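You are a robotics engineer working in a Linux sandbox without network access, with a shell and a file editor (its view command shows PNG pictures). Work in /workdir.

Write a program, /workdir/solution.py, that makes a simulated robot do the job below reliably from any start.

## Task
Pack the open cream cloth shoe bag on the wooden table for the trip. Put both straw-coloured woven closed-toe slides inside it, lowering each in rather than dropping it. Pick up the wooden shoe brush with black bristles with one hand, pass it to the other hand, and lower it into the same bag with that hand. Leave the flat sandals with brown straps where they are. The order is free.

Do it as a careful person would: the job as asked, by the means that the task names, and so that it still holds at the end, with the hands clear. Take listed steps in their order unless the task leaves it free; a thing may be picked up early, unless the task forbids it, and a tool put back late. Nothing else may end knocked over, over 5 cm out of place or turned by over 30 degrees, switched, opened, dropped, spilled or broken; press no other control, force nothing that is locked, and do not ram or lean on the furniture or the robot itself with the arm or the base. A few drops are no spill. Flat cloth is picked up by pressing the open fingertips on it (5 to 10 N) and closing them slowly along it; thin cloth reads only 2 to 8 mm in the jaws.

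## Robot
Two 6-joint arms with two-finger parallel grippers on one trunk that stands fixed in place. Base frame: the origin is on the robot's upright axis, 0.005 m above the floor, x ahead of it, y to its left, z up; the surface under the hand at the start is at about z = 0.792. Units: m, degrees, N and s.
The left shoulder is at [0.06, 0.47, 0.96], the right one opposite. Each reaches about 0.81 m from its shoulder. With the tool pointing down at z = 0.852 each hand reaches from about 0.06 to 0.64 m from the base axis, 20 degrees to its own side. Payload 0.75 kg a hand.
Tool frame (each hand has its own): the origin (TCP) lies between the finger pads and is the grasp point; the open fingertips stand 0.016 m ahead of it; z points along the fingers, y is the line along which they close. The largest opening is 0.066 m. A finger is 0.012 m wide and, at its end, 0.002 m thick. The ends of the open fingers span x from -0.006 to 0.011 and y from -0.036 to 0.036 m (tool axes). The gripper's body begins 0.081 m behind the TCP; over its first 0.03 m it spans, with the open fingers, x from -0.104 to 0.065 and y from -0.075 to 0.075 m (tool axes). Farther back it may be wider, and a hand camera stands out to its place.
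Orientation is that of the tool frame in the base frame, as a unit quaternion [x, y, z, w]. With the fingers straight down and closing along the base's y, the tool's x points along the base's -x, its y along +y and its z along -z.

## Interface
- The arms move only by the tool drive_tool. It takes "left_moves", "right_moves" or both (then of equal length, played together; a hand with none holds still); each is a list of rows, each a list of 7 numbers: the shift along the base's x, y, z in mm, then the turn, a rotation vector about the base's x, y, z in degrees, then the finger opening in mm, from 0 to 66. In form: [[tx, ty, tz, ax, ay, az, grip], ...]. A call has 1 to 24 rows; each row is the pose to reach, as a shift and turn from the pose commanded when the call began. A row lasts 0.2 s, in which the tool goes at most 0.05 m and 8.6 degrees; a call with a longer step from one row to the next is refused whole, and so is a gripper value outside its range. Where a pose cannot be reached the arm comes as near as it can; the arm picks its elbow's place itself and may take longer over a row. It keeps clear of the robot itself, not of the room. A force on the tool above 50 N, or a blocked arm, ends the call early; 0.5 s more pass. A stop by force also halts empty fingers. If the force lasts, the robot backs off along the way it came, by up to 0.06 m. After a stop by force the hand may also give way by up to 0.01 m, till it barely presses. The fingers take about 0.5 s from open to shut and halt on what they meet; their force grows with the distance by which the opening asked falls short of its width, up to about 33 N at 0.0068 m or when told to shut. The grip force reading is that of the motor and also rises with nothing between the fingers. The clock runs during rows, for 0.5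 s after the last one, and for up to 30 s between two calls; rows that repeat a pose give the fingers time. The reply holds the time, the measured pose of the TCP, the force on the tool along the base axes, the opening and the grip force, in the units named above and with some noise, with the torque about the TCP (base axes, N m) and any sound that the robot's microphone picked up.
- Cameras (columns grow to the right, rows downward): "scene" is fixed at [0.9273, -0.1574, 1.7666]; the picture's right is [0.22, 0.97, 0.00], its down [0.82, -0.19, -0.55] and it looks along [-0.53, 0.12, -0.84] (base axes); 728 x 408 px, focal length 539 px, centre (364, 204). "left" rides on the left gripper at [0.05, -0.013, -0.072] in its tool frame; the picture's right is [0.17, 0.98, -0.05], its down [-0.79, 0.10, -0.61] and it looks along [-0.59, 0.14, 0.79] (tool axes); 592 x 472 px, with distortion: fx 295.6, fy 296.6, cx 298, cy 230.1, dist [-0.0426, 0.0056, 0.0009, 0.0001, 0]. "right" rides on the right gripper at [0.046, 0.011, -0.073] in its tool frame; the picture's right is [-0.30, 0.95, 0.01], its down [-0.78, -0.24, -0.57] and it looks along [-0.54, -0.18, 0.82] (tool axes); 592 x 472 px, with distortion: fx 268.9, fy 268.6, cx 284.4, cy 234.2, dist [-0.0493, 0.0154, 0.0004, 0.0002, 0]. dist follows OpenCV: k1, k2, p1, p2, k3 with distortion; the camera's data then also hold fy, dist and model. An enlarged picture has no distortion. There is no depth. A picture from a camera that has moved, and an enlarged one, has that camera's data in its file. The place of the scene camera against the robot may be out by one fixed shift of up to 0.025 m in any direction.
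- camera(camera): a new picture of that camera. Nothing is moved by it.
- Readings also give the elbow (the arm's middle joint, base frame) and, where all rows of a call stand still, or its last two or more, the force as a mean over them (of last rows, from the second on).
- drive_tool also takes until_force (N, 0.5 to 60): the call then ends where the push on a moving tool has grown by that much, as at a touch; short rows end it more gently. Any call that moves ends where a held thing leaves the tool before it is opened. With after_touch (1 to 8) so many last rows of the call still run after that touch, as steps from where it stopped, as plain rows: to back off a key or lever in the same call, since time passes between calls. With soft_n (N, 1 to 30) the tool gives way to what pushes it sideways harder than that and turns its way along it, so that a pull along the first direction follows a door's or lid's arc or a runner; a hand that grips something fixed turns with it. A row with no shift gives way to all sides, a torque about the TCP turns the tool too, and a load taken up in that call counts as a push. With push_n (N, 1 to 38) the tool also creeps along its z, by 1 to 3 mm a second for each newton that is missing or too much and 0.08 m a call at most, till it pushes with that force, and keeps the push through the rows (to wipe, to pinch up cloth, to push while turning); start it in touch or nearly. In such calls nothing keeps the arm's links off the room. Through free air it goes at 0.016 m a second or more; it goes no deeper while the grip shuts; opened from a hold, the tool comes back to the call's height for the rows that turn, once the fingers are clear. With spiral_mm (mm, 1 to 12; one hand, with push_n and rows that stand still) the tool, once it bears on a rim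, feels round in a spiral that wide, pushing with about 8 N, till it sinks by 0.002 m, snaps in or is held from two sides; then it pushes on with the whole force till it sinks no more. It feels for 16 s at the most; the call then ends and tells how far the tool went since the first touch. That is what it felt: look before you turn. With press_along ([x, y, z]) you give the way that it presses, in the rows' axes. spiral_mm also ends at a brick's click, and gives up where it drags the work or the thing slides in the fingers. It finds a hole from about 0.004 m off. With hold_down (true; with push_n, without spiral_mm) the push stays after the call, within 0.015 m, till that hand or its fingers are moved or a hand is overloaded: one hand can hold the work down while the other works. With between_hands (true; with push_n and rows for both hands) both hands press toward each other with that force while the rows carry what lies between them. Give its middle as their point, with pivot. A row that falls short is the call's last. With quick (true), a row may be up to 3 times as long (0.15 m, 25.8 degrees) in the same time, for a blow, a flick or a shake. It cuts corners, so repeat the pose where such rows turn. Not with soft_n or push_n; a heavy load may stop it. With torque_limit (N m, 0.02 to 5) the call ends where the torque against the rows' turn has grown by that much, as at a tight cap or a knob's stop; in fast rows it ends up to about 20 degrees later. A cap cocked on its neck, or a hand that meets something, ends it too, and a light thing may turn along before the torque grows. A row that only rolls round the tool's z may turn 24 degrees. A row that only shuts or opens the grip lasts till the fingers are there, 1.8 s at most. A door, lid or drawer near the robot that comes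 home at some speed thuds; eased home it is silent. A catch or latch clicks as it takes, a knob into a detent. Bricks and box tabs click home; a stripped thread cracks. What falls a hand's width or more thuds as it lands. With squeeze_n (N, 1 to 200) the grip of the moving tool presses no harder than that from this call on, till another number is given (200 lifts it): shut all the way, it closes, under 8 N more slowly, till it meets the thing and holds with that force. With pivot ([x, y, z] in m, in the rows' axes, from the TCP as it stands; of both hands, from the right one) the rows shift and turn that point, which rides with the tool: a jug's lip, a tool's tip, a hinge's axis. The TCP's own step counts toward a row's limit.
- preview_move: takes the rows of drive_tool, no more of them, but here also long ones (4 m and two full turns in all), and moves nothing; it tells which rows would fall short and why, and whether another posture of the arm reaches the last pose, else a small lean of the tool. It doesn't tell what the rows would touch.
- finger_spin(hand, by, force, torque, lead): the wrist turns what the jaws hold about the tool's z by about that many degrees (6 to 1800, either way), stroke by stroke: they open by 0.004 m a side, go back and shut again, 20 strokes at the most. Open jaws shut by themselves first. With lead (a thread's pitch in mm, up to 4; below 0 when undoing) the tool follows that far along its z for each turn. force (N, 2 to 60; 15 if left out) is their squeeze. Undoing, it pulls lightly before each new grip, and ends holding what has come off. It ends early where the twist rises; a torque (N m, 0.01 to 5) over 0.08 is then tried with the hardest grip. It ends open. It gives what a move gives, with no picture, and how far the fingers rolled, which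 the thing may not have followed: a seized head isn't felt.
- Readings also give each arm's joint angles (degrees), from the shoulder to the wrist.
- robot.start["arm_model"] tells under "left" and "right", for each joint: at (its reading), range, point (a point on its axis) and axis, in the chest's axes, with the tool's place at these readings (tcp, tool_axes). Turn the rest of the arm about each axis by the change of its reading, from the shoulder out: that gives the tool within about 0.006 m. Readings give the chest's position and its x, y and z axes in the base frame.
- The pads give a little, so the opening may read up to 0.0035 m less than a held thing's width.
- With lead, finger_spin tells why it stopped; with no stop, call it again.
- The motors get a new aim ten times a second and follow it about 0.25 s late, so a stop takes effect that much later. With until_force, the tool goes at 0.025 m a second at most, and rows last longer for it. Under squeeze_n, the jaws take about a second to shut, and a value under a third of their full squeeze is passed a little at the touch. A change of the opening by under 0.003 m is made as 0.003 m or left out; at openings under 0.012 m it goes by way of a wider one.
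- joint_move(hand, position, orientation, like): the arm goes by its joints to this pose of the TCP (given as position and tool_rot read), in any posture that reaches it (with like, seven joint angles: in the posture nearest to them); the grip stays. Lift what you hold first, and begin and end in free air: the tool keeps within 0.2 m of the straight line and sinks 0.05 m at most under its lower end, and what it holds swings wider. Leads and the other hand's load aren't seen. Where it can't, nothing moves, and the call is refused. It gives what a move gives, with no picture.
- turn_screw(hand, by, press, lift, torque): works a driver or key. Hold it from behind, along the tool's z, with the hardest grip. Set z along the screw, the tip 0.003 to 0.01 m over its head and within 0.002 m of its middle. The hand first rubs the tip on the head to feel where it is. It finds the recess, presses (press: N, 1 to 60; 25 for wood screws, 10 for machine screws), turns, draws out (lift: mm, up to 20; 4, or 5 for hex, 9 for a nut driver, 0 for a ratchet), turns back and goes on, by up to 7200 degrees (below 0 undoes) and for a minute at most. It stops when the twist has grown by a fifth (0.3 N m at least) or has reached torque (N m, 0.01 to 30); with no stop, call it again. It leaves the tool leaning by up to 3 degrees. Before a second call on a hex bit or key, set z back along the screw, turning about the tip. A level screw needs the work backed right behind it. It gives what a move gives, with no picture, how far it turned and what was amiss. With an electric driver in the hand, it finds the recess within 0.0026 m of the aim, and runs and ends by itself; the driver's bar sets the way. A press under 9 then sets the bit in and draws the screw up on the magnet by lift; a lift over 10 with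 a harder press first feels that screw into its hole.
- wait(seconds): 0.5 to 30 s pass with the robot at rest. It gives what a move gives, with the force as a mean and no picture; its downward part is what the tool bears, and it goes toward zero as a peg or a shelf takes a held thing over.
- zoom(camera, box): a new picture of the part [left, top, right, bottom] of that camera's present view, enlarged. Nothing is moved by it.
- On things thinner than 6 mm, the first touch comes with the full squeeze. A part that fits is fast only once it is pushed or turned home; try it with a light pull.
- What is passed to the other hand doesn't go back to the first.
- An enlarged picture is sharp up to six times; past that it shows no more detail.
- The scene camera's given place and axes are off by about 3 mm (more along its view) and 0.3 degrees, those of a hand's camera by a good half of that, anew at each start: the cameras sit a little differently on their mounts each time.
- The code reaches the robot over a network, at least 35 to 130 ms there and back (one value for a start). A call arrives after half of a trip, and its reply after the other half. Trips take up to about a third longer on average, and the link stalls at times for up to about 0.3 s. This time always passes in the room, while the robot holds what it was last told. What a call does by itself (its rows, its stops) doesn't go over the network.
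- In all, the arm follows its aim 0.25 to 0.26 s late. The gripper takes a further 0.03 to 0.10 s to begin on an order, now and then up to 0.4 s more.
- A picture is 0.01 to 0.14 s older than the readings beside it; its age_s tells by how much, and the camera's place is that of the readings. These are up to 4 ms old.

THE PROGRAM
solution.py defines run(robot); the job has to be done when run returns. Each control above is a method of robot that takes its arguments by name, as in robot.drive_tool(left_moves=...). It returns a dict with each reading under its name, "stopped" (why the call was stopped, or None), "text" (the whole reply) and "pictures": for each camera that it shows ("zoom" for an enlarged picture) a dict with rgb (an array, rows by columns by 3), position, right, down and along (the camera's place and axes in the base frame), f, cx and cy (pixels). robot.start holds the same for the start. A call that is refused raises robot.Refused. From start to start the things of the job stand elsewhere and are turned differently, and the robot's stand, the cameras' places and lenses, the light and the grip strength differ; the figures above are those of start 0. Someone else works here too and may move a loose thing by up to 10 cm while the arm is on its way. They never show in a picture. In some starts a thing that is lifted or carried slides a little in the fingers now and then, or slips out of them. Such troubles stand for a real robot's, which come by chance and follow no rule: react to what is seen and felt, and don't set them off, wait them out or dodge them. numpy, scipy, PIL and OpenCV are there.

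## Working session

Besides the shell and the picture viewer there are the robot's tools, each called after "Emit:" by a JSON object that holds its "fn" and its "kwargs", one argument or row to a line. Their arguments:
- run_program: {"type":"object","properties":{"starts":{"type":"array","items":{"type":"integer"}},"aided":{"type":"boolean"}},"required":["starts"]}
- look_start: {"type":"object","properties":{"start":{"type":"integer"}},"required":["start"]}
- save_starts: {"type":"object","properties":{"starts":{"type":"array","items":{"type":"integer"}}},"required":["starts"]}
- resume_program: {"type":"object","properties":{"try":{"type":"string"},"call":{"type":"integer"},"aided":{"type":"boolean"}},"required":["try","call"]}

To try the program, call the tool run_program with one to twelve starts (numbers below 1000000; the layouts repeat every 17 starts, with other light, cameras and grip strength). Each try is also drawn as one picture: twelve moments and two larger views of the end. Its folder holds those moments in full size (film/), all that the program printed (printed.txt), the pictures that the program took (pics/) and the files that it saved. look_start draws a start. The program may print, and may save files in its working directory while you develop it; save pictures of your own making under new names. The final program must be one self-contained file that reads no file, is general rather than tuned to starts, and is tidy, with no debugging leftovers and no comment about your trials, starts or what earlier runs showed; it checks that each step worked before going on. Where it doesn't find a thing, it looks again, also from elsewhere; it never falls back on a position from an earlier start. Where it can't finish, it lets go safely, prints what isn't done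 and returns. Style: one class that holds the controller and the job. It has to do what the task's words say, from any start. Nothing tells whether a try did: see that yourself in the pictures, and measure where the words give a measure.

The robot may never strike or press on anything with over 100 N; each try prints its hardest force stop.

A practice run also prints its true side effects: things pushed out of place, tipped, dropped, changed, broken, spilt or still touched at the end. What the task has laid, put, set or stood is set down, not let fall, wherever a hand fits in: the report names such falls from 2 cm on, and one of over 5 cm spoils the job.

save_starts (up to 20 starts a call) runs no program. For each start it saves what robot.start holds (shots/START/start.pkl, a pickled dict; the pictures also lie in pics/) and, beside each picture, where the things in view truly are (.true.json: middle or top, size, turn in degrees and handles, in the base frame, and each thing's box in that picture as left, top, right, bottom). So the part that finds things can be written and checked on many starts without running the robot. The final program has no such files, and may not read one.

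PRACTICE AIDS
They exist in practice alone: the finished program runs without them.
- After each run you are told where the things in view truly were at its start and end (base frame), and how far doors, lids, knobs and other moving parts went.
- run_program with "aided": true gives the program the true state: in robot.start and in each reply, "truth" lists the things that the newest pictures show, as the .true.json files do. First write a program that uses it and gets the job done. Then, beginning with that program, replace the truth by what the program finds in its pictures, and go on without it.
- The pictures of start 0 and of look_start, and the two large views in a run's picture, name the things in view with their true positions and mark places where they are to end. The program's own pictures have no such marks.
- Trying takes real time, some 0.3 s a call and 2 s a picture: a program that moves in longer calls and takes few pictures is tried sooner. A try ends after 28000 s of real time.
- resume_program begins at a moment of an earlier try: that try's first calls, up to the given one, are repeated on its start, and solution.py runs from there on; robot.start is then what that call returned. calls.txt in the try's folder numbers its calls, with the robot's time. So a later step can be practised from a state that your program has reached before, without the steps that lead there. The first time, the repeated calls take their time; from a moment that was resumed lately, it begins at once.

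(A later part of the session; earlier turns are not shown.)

```bash
cd /workdir && sed -n 1,420p src/d_job.py
```

```text
# ---------------------------------------------------------------- the controller and the job

class ShoePacker:
    """Poses are pairs of a position and a rotation. A step that fails raises RuntimeError and is tried again."""

    def __init__(self, robot):
        self.robot, self.now = robot, robot.start
        self.opening = {hand: 66 for hand in SHOULDER}
        self.offsets = {hand: np.zeros(7) for hand in SHOULDER}  # the joints' true angles against their readings
        self.lead = {hand: np.zeros(3) for hand in SHOULDER}
        self.missed = {hand: [] for hand in SHOULDER}
        self.reach = FULL_REACH
        self.table = min(self.now[hand + "_position"][2] for hand in SHOULDER) - 0.3  # until it is measured
        self.scene = self.bag = self.room = None
        self.wood, self.held, self.models = {}, {}, []
        self.brush_hand, self.lanes_used = "left", set()
        self.least_score = None

    # ------------------------------------------------------------ moving

    def reading(self, hand):
        return np.array(self.now[hand + "_position"]), Rotation.from_quat(self.now[hand + "_tool_rot"])

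    def jacobian(self, hand):
        return jacobian(self.robot.start["arm_model"][hand], self.now[hand + "_joint angles"])

    def error_at(self, hand, position):
        """The tool's true turn and shift against its readings, were the arm swung toward that position."""
        swing = heading(position - SHOULDER[hand]) - heading(self.reading(hand)[0] - SHOULDER[hand])
        return turn("z", swing).apply((self.jacobian(hand) @ self.offsets[hand]).reshape(2, 3))

    def pose(self, hand):
        position, rotation = self.reading(hand)
        twist, shift = self.error_at(hand, position)
        return position + shift, spin(twist) * rotation

    def as_read(self, hand, position, rotation):
        twist, shift = self.error_at(hand, position)
        return position - shift, spin(-twist) * rotation

    def leant(self, hand, position, rotation, axis=None, pivot=None):
        """The pose leant just so far that the arm reaches it clear of the robot's deck, and the angle of that lean."""
        outward = np.cross(position - SHOULDER[hand], UP)
        axis = outward / np.linalg.norm(outward) if axis is None else axis * np.copysign(1, axis @ outward)
        pivot, pose = position if pivot is None else pivot, (position, rotation)
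        for lean in range(56):
            if np.linalg.norm(wrist(hand, *pose)) > self.reach:
                pose = turned(*pose, axis, pivot)
            elif meets_deck(*pose) and lean < 35:
                pose = turned(*pose, [0, 1, 0], pivot)
            else:
                break
        return *pose, lean

    def drive(self, hand, rows):
        """Play the rows and make sure that what was held still is. Tells whether they ran to their end."""
        self.now = self.robot.drive_tool(**{hand + "_moves": [[*map(float, row), self.opening[hand]] for row in rows]})
        if self.now["stopped"]:
            self.lead[hand] = np.zeros(3)
        for holder, thing in list(self.held.items()):
            if self.now[holder + "_finger_gap"] < LEAST_GAP[thing.name]:
                del self.held[holder]
                raise RuntimeError(f"the {thing.name} is not in the {holder} hand")
        return not self.now["stopped"]

    def grip(self, hand, opening):
        self.opening[hand] = min(opening, 66)
        self.drive(hand, np.zeros((3, 6)))

    def path(self, hand, position, rotation, pace):
        """Poses, as they will be read, on the straight way to a true pose, within the arm's reach and roll range."""
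        position, rotation, _ = self.leant(hand, position, rotation)
        arm = wrist(hand, position, rotation)
        position, rotation = self.as_read(hand, position - arm * max(1 - FULL_REACH / np.linalg.norm(arm), 0), rotation)
        start, attitude = self.reading(hand)
        swing = Rotation.align_vectors([rotation.apply(UP)], [attitude.apply(UP)])[0]
        roll = ((swing * attitude).inv() * rotation).as_rotvec(degrees=True)[2]
        first, last = wrist_roll(hand, start, attitude), wrist_roll(hand, position, rotation)
        if abs(first + wrap(last - first)) < ROLL_RANGE + 15:
            last = first + wrap(last - first)
        waist = heading(wrist(hand, position, rotation)) - heading(wrist(hand, start, attitude))
        roll += 360 * round((last - first - waist - roll) / 360) + np.clip(last, -ROLL_RANGE, ROLL_RANGE) - last
        swing = swing.as_rotvec(degrees=True)
        count = max(np.linalg.norm(position - start) / 0.022, np.hypot(roll, np.linalg.norm(swing)) / 4.7) / pace
        shares = (1 - np.cos(np.linspace(0, np.pi, max(int(count) + 2, 5)))) / 2
        return [(start + share * (position - start), spin(share * swing) * attitude * turn("z", share * roll))
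                for share in shares]

    def travel(self, hand, path):
        """Follow a path. The joints' aims run ahead by as much as their friction holds them back."""
        first, aims = self.lead[hand], path[:1]
        for pose, change in zip(path[1:], np.diff([arm_angles(hand, *pose) for pose in path], axis=0)):
            change = np.clip(5 * change, -0.7 * FRICTION, 0.7 * FRICTION)
            self.lead[hand] = np.clip(self.lead[hand] + change, -FRICTION, FRICTION)
            aims.append(with_lead(hand, pose, self.lead[hand] - first))
        return all(self.drive(hand, [row_between(aims[i], aim) for aim in aims[i + 1:i + 25]])
                   for i in range(0, len(aims) - 1, 24))

    def move(self, hand, position, rotation=None, pace=1.0):
        """Go to a true pose. A stretched arm's friction reads as a force: if stopped so, go on slower, bent more."""
        rotation = self.pose(hand)[1] if rotation is None else rotation
        for _ in range(5):
            if self.travel(hand, self.path(hand, position, rotation, pace)):
                return
            if np.linalg.norm(wrist(hand, *self.reading(hand))) < EASY_REACH:
                break
            self.reach, pace = max(self.reach - 0.01, EASY_REACH), min(pace, 0.3)
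        raise RuntimeError(f"the {hand} arm {self.now['stopped']}")

    def rise(self, hand, height=CARRY_HEIGHT):
        position = self.pose(hand)[0]
        if position[2] < self.table + height - 0.02:
            self.move(hand, np.r_[position[:2], self.table + height], pace=0.6)

    def stand(self, hand, x, y, height, yaw, nod):
        """Take an empty hand to one of its stands."""
        side = np.sign(SHOULDER[hand][1])
        position = np.array([x, side * y, self.table + height])
        if np.linalg.norm(self.pose(hand)[0] - position) > 0.03 or self.opening[hand] < 66:
            self.rise(hand)
            self.opening[hand] = 66
            self.move(hand, position, turn("ZY", [-side * yaw, nod]) * DOWN)

    def park(self, hand):
        """Take an empty hand aside, gaining height over the table's middle first."""
        if self.pose(hand)[0][2] < self.table + 0.26:
            self.stand(hand, *LOOKOUTS[0][0])
        self.stand(hand, *ASIDE)

    # ------------------------------------------------------------ seeing

    def picture(self, camera):
        picture = self.robot.camera(camera=camera)["pictures"][camera]
        if camera == "scene":
            return make_view(camera, picture)
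        position, rotation = self.reading(camera)
        view = make_view(camera, picture, position)
        view.jacobian = self.jacobian(camera)
        hide_fingers(view, position, rotation, self.now[camera + "_finger_gap"])
        return view

    def look(self, camera):
        view = self.picture(camera)
        correct(view, self.scene.error if camera == "scene" else view.jacobian @ self.offsets[camera])
        grade_colours(view, self.table, self.wood[camera])
        return view

    def tour(self, stands, take):
        """A view by each hand from each of the stands, and last one by the scene camera."""
        views = []
        for hand in SHOULDER:
            for stand in stands:
                self.stand(hand, *stand)
                views.append(take(hand))
            self.park(hand)
        return views + [take("scene")]

    def measure_table(self):
        """Find the table's height and colour, the joints' errors and the scene camera's true pose."""
        *views, scene = every = self.tour(LOOKOUTS[0] + POSTURES + LOOKOUTS[1], self.picture)
        for camera in (*SHOULDER, "scene"):
            samples = [table_samples(view, self.table, 0.5) for view in every if view.camera == camera]
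            self.wood[camera] = np.median(np.concatenate(samples), 0)
        for view in every:
            grade_colours(view, self.table, self.wood[view.camera])
        scene.bare = (scene.gold < 0.2) & (scene.light > -1)  # the grain shows in glare too
        scene.grain, tied = grain(scene, self.table), {}
        for i, view in list(enumerate(views)) * 2:
            if i not in tied and register(view, scene, self.table, (4, 0.04), 0.07) and len(view.ties[0]) > 45:
                scene.grain += grain(view, self.table)
                tied[i] = view
        tied, table = list(tied.values()), self.table
        for _ in range(3):
            if len({view.camera for view in tied}) < 2:
                raise RuntimeError("the table's grain is not seen by both hands")
            table, offsets = calibrate(tied, scene, table)
            for view in views:
                correct(view, view.jacobian @ offsets[view.camera])
            tied = [view for view in views if register(view, scene, table, (1.2, 0.006), 0.025)]
        self.scene, self.table, self.offsets = scene, table, offsets
        self.models = [make_thing(name, profile, look, np.multiply(size, table / 0.8), table)
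                       for name, profile, look, size in (("bag", BAG, cream, (0.3, 0.21, 0.1)),
                                                         ("slide", SLIDE, straw, (0.27, 0.092, 0.064)),
                                                         ("brush", BRUSH, straw, (0.149, 0.045, 0.042)),
                                                         ("brush", BLOCK, bristly, (0.149, 0.045, 0.042)))]

    def search(self, name, count=1):
        """So many things of that kind outside the bag, looked for from further stands until they are found."""
        views = []
        for stands in (*LOOKOUTS, POSTURES):
            views += self.tour(stands, self.look)
            found = [thing for model in self.models if model.name == name for thing in find(model, views)
                     if name == "bag" or not self.inside(thing)]
            if len(found) >= count:
                break
        if not found:
            raise RuntimeError(f"no {name} is seen on the table")
        return found[:count], views

    def follow(self, guesses, views, doubt, limit=np.inf):
        """A thing as the views show it, provided that it lies within the limit of the first and likeliest guess."""
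        fits = [fit(guess, views, doubt, look=own_colours) for guess in guesses]
        seen = fits[np.argmax([thing.score - 0.04 * i for i, thing in enumerate(fits)])]
        if seen.score < self.least_score or np.linalg.norm(seen.state[:3] - guesses[0].state[:3]) > limit:
            raise RuntimeError(f"the {seen.name} is no longer where it was")
        return seen

    def inspect(self, hand, views):
        """See how the held thing hangs in the fingers."""
        thing = self.carried(hand)
        guesses = [fit(sagged(thing, angle), views, IN_HAND, [0.035, 0.02]) for angle in (0, 15, 40, 65)]
        seen = self.follow(guesses, views, IN_HAND)
        self.note_hold(hand, seen)
        if np.hypot(*wrap(seen.state[3:5] - thing.state[3:5])) > MOST_SAG[thing.name]:
            raise RuntimeError(f"the {thing.name} has turned in the fingers")

    def watch(self, point):
        """The left hand's view of a point, from the side."""
        position = np.r_[0.28, max(point[1] + 0.36, 0), self.table + 0.32]
        self.move("left", position, turn("ZY", [heading(point - position), -40]) * DOWN)
        return self.look("left")

    def free_spot(self):
        """The roomiest place on the table that both hands reach."""
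        spots = np.array(list(product(np.arange(0.29, 0.41, 0.01), np.arange(-0.06, 0.07, 0.02), [self.table])))
        room = np.min([lookup(self.room, spots + [0, y, 0]) for y in np.linspace(-0.1, 0.1, 5)], 0)
        return spots[np.argmax(np.minimum(room, 0.1) - 0.1 * np.abs(spots[:, 1]) - 0.02 * spots[:, 0])]

    # ------------------------------------------------------------ taking, carrying and setting down

    def grasp_pose(self, hand, thing, grasp):
        return self.leant(hand, placed(thing.state, grasp[0]), frame(thing.state) * grasp[1])

    def strain(self, hand, thing, grasp):
        """By how many degrees the arm falls short of a grasp. One that it has missed before counts as worse."""
        position, rotation, lean = self.grasp_pose(hand, thing, grasp)
        roll = abs(wrist_roll(hand, *self.as_read(hand, position, rotation)))
        misses = sum(np.linalg.norm(position - missed) < 0.02 for missed in self.missed[hand])
        return lean + max(0, roll - ROLL_RANGE) + roll / 180 + 20 * misses

    def note_hold(self, hand, thing):
        position, rotation = self.pose(hand)
        back = frame(thing.state).inv()
        thing.hold = back.apply(position - thing.state[:3]), back * rotation
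        self.held[hand] = thing

    def carried(self, hand):
        """The held thing where the hand has it now."""
        thing, (position, rotation) = self.held[hand], self.pose(hand)
        rotation = rotation * thing.hold[1].inv()
        thing.state = np.r_[position - rotation.apply(thing.hold[0]), rotation.as_euler("ZYX", degrees=True),
                            thing.state[6:]]
        return thing

    def close_on(self, hand, thing, grasp):
        """Go the last bit in short steps, which takes out the joints' lag, and shut the fingers."""
        position, rotation, _ = self.grasp_pose(hand, thing, grasp)
        for back in (0.035, 0.01, 0):
            self.move(hand, position - back * rotation.apply(UP), rotation, pace=0.4)
        if np.linalg.norm(self.pose(hand)[0] - position) > 0.008:
            self.missed[hand].append(position)
            raise RuntimeError(f"the {hand} hand does not get to the {thing.name}")
        self.note_hold(hand, moved(thing, [], thing.state[3]))
        point, attitude = self.held[hand].hold
        square = Rotation.align_vectors([grasp[1].apply([0, 1, 0])], [attitude.apply([0, 1, 0])])[0]
        self.held[hand].hold = self.held[hand].first_hold = point, square * attitude
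        self.grip(hand, 0)

    def pick(self, hand, thing, grasp):
        """Take a thing off the table, looking at it all the way down."""
        self.stand(hand, *LOOKOUTS[0][0])
        for offset, limit in (([0.05, 0, -0.13], np.inf), ([0.02, 0, -0.05], 0.012), ([0, 0, -0.025], 0.012)):
            position, rotation, _ = self.grasp_pose(hand, thing, grasp)
            self.move(hand, position + rotation.apply(offset) + 0.03 * UP, rotation)
            thing = self.follow([thing], [self.look(hand)], ON_TABLE, limit)
        self.opening[hand] = 42 if thing.name == "slide" else 66
        self.close_on(hand, thing, grasp)
        self.rise(hand)

    def carry(self, hand, place, rotation, point=(0, 0, 0), pace=0.7):
        """Bring a point of the held thing's underside to a place, with no corner lower. Returns the hand's miss."""
        thing = self.held[hand]
        position = place + rotation.apply(thing.hold[0] - np.multiply(point, thing.state[6:]))
        axis = rotation.apply([1, 0, 0]) if thing.name == "slide" else None
        position, attitude, _ = self.leant(hand, position, rotation * thing.hold[1], axis, place)
        corners = (np.array(list(product((-0.5, 0.5), (-0.42, 0.42), [0]))) - point) * thing.state[6:]
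        dip = (attitude * thing.hold[1].inv()).apply(corners)[:, 2].min()
        self.move(hand, position - dip * UP, attitude, pace)
        return self.pose(hand)[0] - position + dip * UP

    def withdraw(self, hand):
        """Open the fingers a little and draw them back."""
        self.grip(hand, 1000 * self.now[hand + "_finger_gap"] + 20)
        position, rotation = self.pose(hand)
        self.move(hand, position - 0.06 * rotation.apply(UP) + 0.03 * UP, pace=0.4)

    def let_go(self, hand):
        del self.held[hand]
        self.withdraw(hand)
        self.park(hand)

    def laid_out(self, thing):
        """The thing where both hands reach it: a slide's toe and the brush's first end point to the left."""
        thing = moved(thing, self.free_spot(), 90 if thing.name == "slide" else -90)
        thing.state[4:6] = 0
        return thing

    def lay_on_table(self, hand):
        """A thing that sags in the fingers is set down on its lower end first, so that the table levels it."""
        thing = self.held[hand]
        goal = self.laid_out(thing).state
        sag = (thing.first_hold[1] * thing.hold[1].inv()).as_rotvec(degrees=True)
        end = (0.5 * np.sign(round(sag[1])), 0, 0)
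        self.rise(hand)
        self.move(hand, goal[:3] + CARRY_HEIGHT * UP + SHOULDER[hand] * [0, 0.2, 0], pace=0.7)
        for height, share, pace in ((0.14, 0, 0.7), (0.03, 1, 0.6), (0.005, 0.5, 0.3), (-0.002, 0, 0.3)):
            thing.hold = thing.hold[0], spin(-share * sag) * thing.first_hold[1]
            self.carry(hand, placed(goal, end) + height * UP, frame(goal) * spin(share * sag), end, pace)
        self.let_go(hand)

    def bring_within_reach(self, thing, hands):
        if thing.name == "slide":
            grasps = [wall_grasp(side, pitch) for side in (1, -1) for pitch in (0, 15, -15)]
        else:
            grasps = [((0, 0, 0.75), turn("y", pitch) * DOWN) for pitch in (0, 20, -20)]
        grasps += [(point, rotation * turn("z", 180)) for point, rotation in grasps]
        hand, grasp = min(product(hands, grasps), key=lambda way: sum(
            self.strain(way[0], where, way[1]) for where in (thing, self.laid_out(thing))))
        self.pick(hand, thing, grasp)
        self.lay_on_table(hand)

    # ------------------------------------------------------------ the bag

    def in_bag(self, points):
        """Points in the bag's axes, as shares of its size."""
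        return frame(self.bag.state).inv().apply(np.reshape(points, (-1, 3)) - self.bag.state[:3]) / self.bag.state[6:]

    def inside(self, thing):
        return (np.abs(self.in_bag(placed(thing.state, thing.mesh))) < [0.56, 0.58, 1.15]).all(1).mean() > 0.9

    def near_side(self):
        return np.sign(self.in_bag(SHOULDER["right"])[0, 1])

    def bag_point(self, shares):
        """From the middle of the bag's floor: toward its flap, toward the robot and up, as shares of its size."""
        return placed(self.bag.state, np.multiply(shares, [1, self.near_side(), 1]))

    def look_into_bag(self, along=-0.07):
        self.move("right", self.bag_point([along, 0, 0]) + [-0.135, 0, 0.32], turn("ZY", [168, 35]) * DOWN)
        view = self.look("right")
        self.park("right")
        return view

    def find_bag(self):
        (self.bag,), views = self.search("bag")
        self.bag = fit(self.bag, views + [self.look_into_bag()], np.r_[ON_TABLE[:6], 0.01 * self.bag.state[6:]])

    def colour_in_bag(self, view, look, along, across, height, share):
        """That percentile of a look over a patch of the bag."""
        patch = list(product(np.linspace(*along, 60), np.linspace(*across, 40), [height]))
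        return percentiles([view], look, self.bag_point(patch), share)

    def slide_packed(self, lane):
        """Once a slide has been brought to the lane, its straw must show there."""
        if lane not in self.lanes_used:
            return False
        view = self.look_into_bag()
        seen = fit(self.bag, [view, self.look("scene")], ON_TABLE)
        if seen.score < 0.3 or np.linalg.norm(seen.state[:3] - self.bag.state[:3]) > 0.02:
            self.find_bag()
            view = self.look_into_bag()
        cloth = self.colour_in_bag(view, golden, (0.45, 0.6), (-0.3, 0.3), 0.9, 50)
        return self.colour_in_bag(view, golden, (-0.1, 0.2), (0.15 * lane, 0.3 * lane), 0.3, 70) > cloth + 0.14

    def brush_packed(self):
        """Once the brush has changed hands, its dark bristles must show in the bag."""
        return self.brush_hand == "right" and any(
            self.colour_in_bag(self.look_into_bag(along), straw, (-0.55, 0.1), (-0.35, 0.3), 0.4, 1.5) < -0.07
            for along in (0, 0.35))

    # ------------------------------------------------------------ the job

    def take_slide(self, count):
        """The right hand takes the handiest slide by the wall that will lie away from the robot in the bag."""
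        grasps = [wall_grasp(-self.near_side(), pitch) for pitch in (12, 6, 18, 0)]
        for _ in range(2):
            slides, views = self.search("slide", count)
            strain, slide, grasp = min(((self.strain("right", slide, grasp) + i, slide, grasp)
                                        for slide in slides for i, grasp in enumerate(grasps)), key=lambda way: way[0])
            self.room = clearance(views, self.table, slide)
            if strain < 16:
                return self.pick("right", slide, grasp)
            self.bring_within_reach(slide, SHOULDER)
        raise RuntimeError("the slide is out of the right hand's reach")

    def lower_slide(self, lane):
        """Heel first through the opening, then level into the lane; further out if the slide is held up on the way."""
        end = -0.5 * self.held["right"].state[6] / self.bag.state[6] - 0.015
        entry, across = (0.03, 0.2) if lane == NEAR else (-0.13, -0.25)
        roll = 9 * self.near_side() if lane == NEAR else 0  # lifts the gripper's rail off the near rim

        def heel_to(shares, slant, pace=0.4):
            rotation = frame(self.bag.state) * turn("YX", [-slant, roll])
            return self.carry("right", self.bag_point(shares), rotation, (-0.5, 0, 0), pace)

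        heel_to((-0.2, entry, 1.5), 18, 0.7)
        heel_to((-0.21, entry, 0.5), 25)
        heel_to((end + 0.02, entry, 0.27), 20)
        for spread in (0, 0.05, 0.1):
            heel_to((end, across + lane * (1.2 * spread - 0.02), 0.3), 8)
            miss = heel_to((end, across + lane * spread, 0), 0, 0.3)
            if miss[2] < 0.02:
                return
            self.move("right", self.pose("right")[0] + 1.3 * miss, pace=0.4)
        heel_to((end + 0.02, entry, 0.27), 20)
        heel_to((-0.21, entry, 0.5), 25)
        raise RuntimeError("the slide does not get down to the bag's floor")

    def pack_slide(self, lane):
        self.take_slide(2 if lane == FAR else 1)
```

```bash
cd /workdir && sed -n 420,520p src/d_job.py && cat src/c_fit.py
```

```text
        self.take_slide(2 if lane == FAR else 1)
        front = self.bag_point([0, 1.15, 0])
        self.move("right", front + CARRY_HEIGHT * UP, pace=0.7)
        self.carry("right", front + 0.16 * UP, frame(self.bag.state))
        self.inspect("right", [self.watch(self.carried("right").state[:3]), self.look("scene")])
        self.lanes_used.add(lane)
        self.lower_slide(lane)
        self.let_go("right")

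    def take_brush(self, hand):
        """Take the brush by one end, from the side where there is room for the hand."""
        grasp = end_grasp(hand)
        for _ in range(2):
            (brush,), views = self.search("brush")
            self.room = clearance(views, self.table, brush)
            ways = [moved(brush, [], brush.state[3] % 180 - about) for about in (180, 0)]
            for brush in ways:
                position, rotation, _ = self.grasp_pose(hand, brush, grasp)
                body = position - np.outer([0.08, 0.14, 0.2], rotation.apply(UP))
                outward = (position - SHOULDER[hand])[:2] @ rotation.apply(UP)[:2] > 0
                if outward and self.strain(hand, brush, grasp) < 12 and lookup(self.room, body).min() > 0.06:
                    return self.pick(hand, brush, grasp)
            self.bring_within_reach(ways[0], [hand])
        raise RuntimeError("there is no room to take the brush")

    def pass_brush(self):
        """The left hand holds the brush out over the table, and lets go once the right one has the other end."""
        spot = self.free_spot()
        for height in (0.16, 0.05):
            self.carry("left", spot + height * UP, turn("z", -90))
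        self.stand("right", *LOOKOUTS[0][0])
        for back in (0.2, 0.09):
            position, rotation, _ = self.grasp_pose("right", self.carried("left"), end_grasp("right"))
            self.move("right", position - back * rotation.apply(UP), rotation)
        self.inspect("left", [self.look("left"), self.look("right")])
        self.close_on("right", self.carried("left"), end_grasp("right"))
        self.brush_hand = "right"
        self.let_go("left")

    def pack_brush(self):
        """The brush is laid across the slides, tilted like their walls, which slope down to the heels."""
        self.take_brush(self.brush_hand)
        if self.brush_hand == "left":
            self.pass_brush()
        self.rise("right")
        for along, height, slant, pace in ((-0.15, 1.6, 0, 0.7), (-0.17, 0.7, 6, 0.5), (-0.22, 0.3, 13, 0.3)):
            rotation = frame(self.bag.state) * turn("YZ", [-slant, 90 * self.near_side()])
            self.carry("right", self.bag_point([along, -0.12, height]), rotation, pace=pace)
        self.let_go("right")

    def clear_hands(self):
        """Set down whatever is held and take both hands aside."""
        if len(self.held) == 2:
            self.let_go("right" if self.brush_hand == "left" else "left")
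        for hand in sorted(SHOULDER, key=lambda hand: hand in self.held):
            if hand in self.held:
                self.lay_on_table(hand)
            elif self.pose(hand)[0][2] < self.table + 0.12:
                self.withdraw(hand)
            self.park(hand)

    def persist(self, label, step, done, *arguments):
        """Take a step until its result is seen, putting up with poorer pictures each time. Tells whether it is."""
        for tries_left in range(5, -1, -1):
            self.least_score = 0.15 + 0.07 * tries_left
            try:
                self.clear_hands()
                if done(*arguments):
                    return True
                if tries_left:
                    step(*arguments)
            except (RuntimeError, ValueError, cv2.error, self.robot.Refused) as trouble:
                print(f"While {label}: {trouble}")
        print(f"Not done: {label}")
        return False

    def run(self):
        if (self.persist("measuring the table", self.measure_table, lambda: self.models)
                and self.persist("finding the bag", self.find_bag, lambda: self.bag)):
            self.persist("packing the first slide", self.pack_slide, self.slide_packed, FAR)
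            self.persist("packing the second slide", self.pack_slide, self.slide_packed, NEAR)
            self.persist("packing the brush", self.pack_brush, self.brush_packed)
        else:
            print("Not done: packing the slides and the brush")
        self.persist("clearing the hands", self.clear_hands, lambda: not self.held)


def run(robot):
    ShoePacker(robot).run()
# ---------------------------------------------------------------- outline models and their fit

def loft(profile):
    """A unit model as rings of points, from its cross-sections."""
    profile = np.array(profile)
    x = np.interp(np.linspace(0, len(profile) - 1, 49), range(len(profile)), profile[:, 0])
    middle, half, low, high, square = PchipInterpolator(profile[:, 0], profile[:, 1:])(x).T[..., None]
    y, z = np.cos(np.linspace(0, np.pi, 21)), np.abs(np.sin(np.linspace(0, np.pi, 21)))
    radius = (np.abs(y) ** square + z ** square) ** (-1 / square)
    y, z = y * radius, z * radius
    return np.stack(np.broadcast_arrays(x[:, None], middle + half * y, low + (high - low) * z), -1)


def make_thing(name, profile, look, size, z):
    """A thing's state is its foot's middle (3), its yaw, pitch and roll (3) and its length, width and height (3)."""
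    return SimpleNamespace(name=name, mesh=loft(profile), look=look, state=np.r_[0, 0, z, 0, 0, 0, size], score=0.0)


def moved(thing, place, yaw, mirror=1):
    state = np.r_[place, thing.state[len(place):3], yaw, thing.state[4:]]
    return SimpleNamespace(**{**vars(thing), "state": state, "mesh": thing.mesh * [1, mirror, 1]})


def frame(state):
    return turn("ZYX", state[3:6])


def placed(state, points):
    """Points of a unit model in the base frame."""
    return (np.asarray(points) * state[6:]) @ frame(state).as_matrix().T + state[:3]


def sagged(thing, angle):
    """A held thing pitched about the fingers, and slid down in them a little as it goes."""
    result = moved(thing, [], thing.state[3])
    result.state[[2, 4]] += -0.0007 * min(angle, 20), angle
    result.state[:3] += frame(thing.state).apply(thing.hold[0]) - frame(result.state).apply(thing.hold[0])
    return result


def silhouette(view, thing):
    mask = np.zeros_like(view.clear)
    pixels = project(view, placed(thing.state, thing.mesh))
    for i in range(len(pixels) - 1):
        fill_hull(mask, pixels[i:i + 2])
    return mask, pixels


def find_edges(view, thing, look, search):
    """For model points on the thing's outline: the outward direction, the edge found along it, and its strength."""
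    mask, pixels = silhouette(view, thing)
    points, pixels = thing.mesh.reshape(-1, 3), pixels.reshape(-1, 2)
    soft = cv2.GaussianBlur(mask.astype(np.float32), None, 2)
    depth = np.nan_to_num(read(view, soft, pixels), nan=1)
    order = np.argsort(depth)[:np.count_nonzero(depth < 0.72)]
    order = order[np.unique(pixels[order] // 4, axis=0, return_index=True)[1]]
    points, pixels = points[order], pixels[order]
    outward = -np.stack([read(view, slope, pixels) for slope in np.gradient(soft)[::-1]], -1)
    outward /= np.linalg.norm(outward, axis=1, keepdims=True) + 1e-9
    span = search * view.lens[0, 0] / np.maximum(sight(view, placed(thing.state, points))[:, 2:], 0.05)
    steps = np.linspace(-1, 1, 33)
    line = pixels[:, None] + (np.maximum(span, 4) * steps)[..., None] * outward[:, None]
    stride = np.clip(span / 8, 1, 2.5)[..., None] * outward[:, None]
    drop = sum(read(view, look, line - k * stride) - read(view, look, line + k * stride) for k in (0.7, 1.5, 3)) / 3
    seen = np.isfinite(drop[:, 10:-10]).all(1)
    best = (np.nan_to_num(drop) * (1 - 0.5 * steps ** 2)).argmax(1)
    rows = np.arange(len(best))
    return points[seen], outward[seen], line[rows, best][seen], np.nan_to_num(drop[rows, best])[seen]


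def edge_gaps(view, state, edges):
    """How far the outline lies outside the edges found, in metres."""
    points, outward, found, _ = edges
    points = placed(state, points)
    return ((project(view, points) - found) * outward).sum(1) * sight(view, points)[:, 2] / view.lens[0, 0]


def fit(thing, views, doubt, searches=(0.025, 0.015, 0.008, 0.005), look=None):
    """The thing moved onto its edges in the views. Its score is the share of its outline that lies on an edge."""
    doubt, first = np.array(doubt, float), thing.state
    thing = SimpleNamespace(**vars(thing))
    looks, x = [look(view, thing) if look else thing.look(view) for view in views], np.zeros(len(doubt))
    for search in searches:
        edges = [find_edges(view, thing, image, search) for view, image in zip(views, looks)]
        weight = np.clip(np.concatenate([e[3] for e in edges]) / 0.06 - 0.5, 0, 1)

        def gaps(x):
            return np.concatenate([edge_gaps(v, first + x * doubt, e) for v, e in zip(views, edges)]) * 4 / search

        def residuals(x):
            apart = gaps(x)
            return np.r_[weight * apart / (1 + apart ** 2) ** 0.33, x]

        x = least_squares(residuals, x, max_nfev=12).x
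        thing.state = first + x * doubt
    thing.score = (weight * (np.abs(gaps(x)) < 2)).sum() / max(len(weight), 25)
    return thing


def golden(view):
    return view.gold


def straw(view):
    return np.clip(view.gold + 0.1 * np.clip(view.light, -1, 1), -0.15, 0.45)


def bristly(view):
    return np.clip(np.maximum(view.yellow, -1.3 * view.red - 0.5 * np.maximum(view.light, -0.15)), 0, 0.3)


def cream(view):
    return np.clip(0.3 * view.light - view.red, 0, 0.45)


def own_colours(view, thing):
    """The thing's usual look, helped by the colours that are commoner within its outline than round it."""
    within = silhouette(view, thing)[0]
    around = cv2.dilate(within, np.ones((61, 61), np.uint8)) - within
    bins = np.clip(np.stack([6 * view.light, 40 * view.red, 30 * view.yellow]) + 16, 0, 31).astype(int)
    shares = []
    for mask in (within * view.clear > 0, around * view.clear > 0):
        counts = np.histogramdd(bins[:, mask].T, 32, [(0, 32)] * 3)[0]
        shares.append(gaussian_filter(counts / max(mask.sum(), 1), 0.7))
    return 0.24 * (shares[0] / (sum(shares) + 1e-5))[tuple(bins)] + 0.5 * thing.look(view)


def fuse(layers):
    """The mean of the layers that know a value; zero where none does."""
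    return np.nansum(layers, 0) / np.maximum(np.isfinite(layers).sum(0), 1)


def footprint(thing, corner, shape):
    mask = np.zeros(shape, np.uint8)
    fill_hull(mask, (placed(thing.state, thing.mesh)[..., 1::-1] - corner[::-1]) / CELL)
    return mask


def propose(model, views, level, count):
    """Copies of the model where the views' edges, laid over each other from above, best follow its footprint."""
    points = plane(model.state[2] + level * model.state[8])
    slopes = np.array([np.gradient(read(view, model.look(view), project(view, points))) for view in views])
    slopes = fuse(slopes / np.sqrt((slopes ** 2).sum(1, keepdims=True) + 0.05 ** 2))
    half = int(np.linalg.norm(model.mesh * model.state[6:], axis=-1).max() / CELL) + 5
    yaws, scores = np.arange(0, 360, 4), []
    for yaw in yaws:
        inside = footprint(moved(model, [0, 0], yaw), np.full(2, -half * CELL), (2 * half + 1,) * 2)
        rim = np.array(np.gradient(cv2.GaussianBlur(inside.astype(float), None, 1)))
        rim /= np.hypot(*rim).sum()
        scores.append(sum(cv2.filter2D(a, -1, b, borderType=cv2.BORDER_CONSTANT) for a, b in zip(slopes, rim)))
    best, things = np.max(scores, 0), []
    while len(things) < count and best.max() > 0.03:
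        i, j = np.unravel_index(best.argmax(), best.shape)
        things.append(moved(model, CORNER + CELL * np.array([i, j]), yaws[np.argmax([s[i, j] for s in scores])]))
        cv2.circle(best, (int(j), int(i)), int(0.3 * model.state[6] / CELL), 0, -1)
    return things


def percentiles(views, look, points, shares):
    values = np.concatenate([read(view, look(view), project(view, points)).ravel() for view in views])
    return np.nanpercentile(np.r_[values, 0], shares)


def merit(thing, views):
    """The fit's score; less if under two views show the thing, for straps or no tan insole, or for no dark bristles."""
    whole = placed(thing.state, thing.mesh[6:43, 5:16])
    shown = sum(np.isfinite(read(view, view.light, project(view, whole))).mean() for view in views)
    faults = []
    if thing.name == "slide":
        vamp = percentiles(views, lambda view: view.red + 0.13 * view.light, whole[19:34], [50, 95])
        faults = [np.ptp(vamp) - 0.15, 0.19 - percentiles(views, lambda view: view.yellow, whole, 90)]
    if thing.name == "brush":
        body = placed(thing.state, [thing.mesh * [0.95, 0.9, share] for share in (0.2, 0.9)])
        bristles, wood = percentiles(views, straw, body, [3, 92])
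        faults = [min(bristles + 0.08, 0.1), 0.22 - wood]
    return thing.score * min(shown / 2, 1) - 3 * sum(max(fault, 0) for fault in faults)


def find(model, views):
    """The things like the model that stand on the table, best first."""
    doubt = np.r_[0.03, 0.03, 0, 10, 0, 0, 0.015 * model.state[6:]]
    ways = list(product((0, 180), (1, -1))) if model.name == "slide" else [(0, 1)]
    fits, found = [], []
    for guess in propose(model, views, WIDEST_AT[model.name], 10):
        if model.name == "bag":
            guess = fit(guess, views, doubt, [0.04])
        best = max((fit(moved(guess, [], guess.state[3] + about, mirror), views, doubt) for about, mirror in ways),
                   key=lambda thing: thing.score)
        best.score = merit(fit(best, views, doubt / 3, (0.008, 0.005), own_colours), views)
        fits.append(best)
    for thing in sorted(fits, key=lambda thing: -thing.score):
        apart = all(np.linalg.norm(thing.state[:2] - other.state[:2]) > 0.06 for other in found)
        if apart and thing.score > LEAST_MERIT[model.name]:
            found.append(thing)
    return found


def clearance(views, z, without):
    """For each point of the map, how far the table is seen to be bare all round it, leaving out one thing."""
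    bare = fuse([read(view, view.bare.astype(np.float32), project(view, plane(z))) for view in views]) > 0.2
    own = cv2.dilate(footprint(without, CORNER, bare.shape), np.ones((13, 13), np.uint8))
    return cv2.distanceTransform(cv2.medianBlur(bare | own, 5), cv2.DIST_L2, 5) * CELL


def lookup(table_map, points):
    return map_coordinates(table_map, np.moveaxis((points[..., :2] - CORNER) / CELL, -1, 0), order=1)
```

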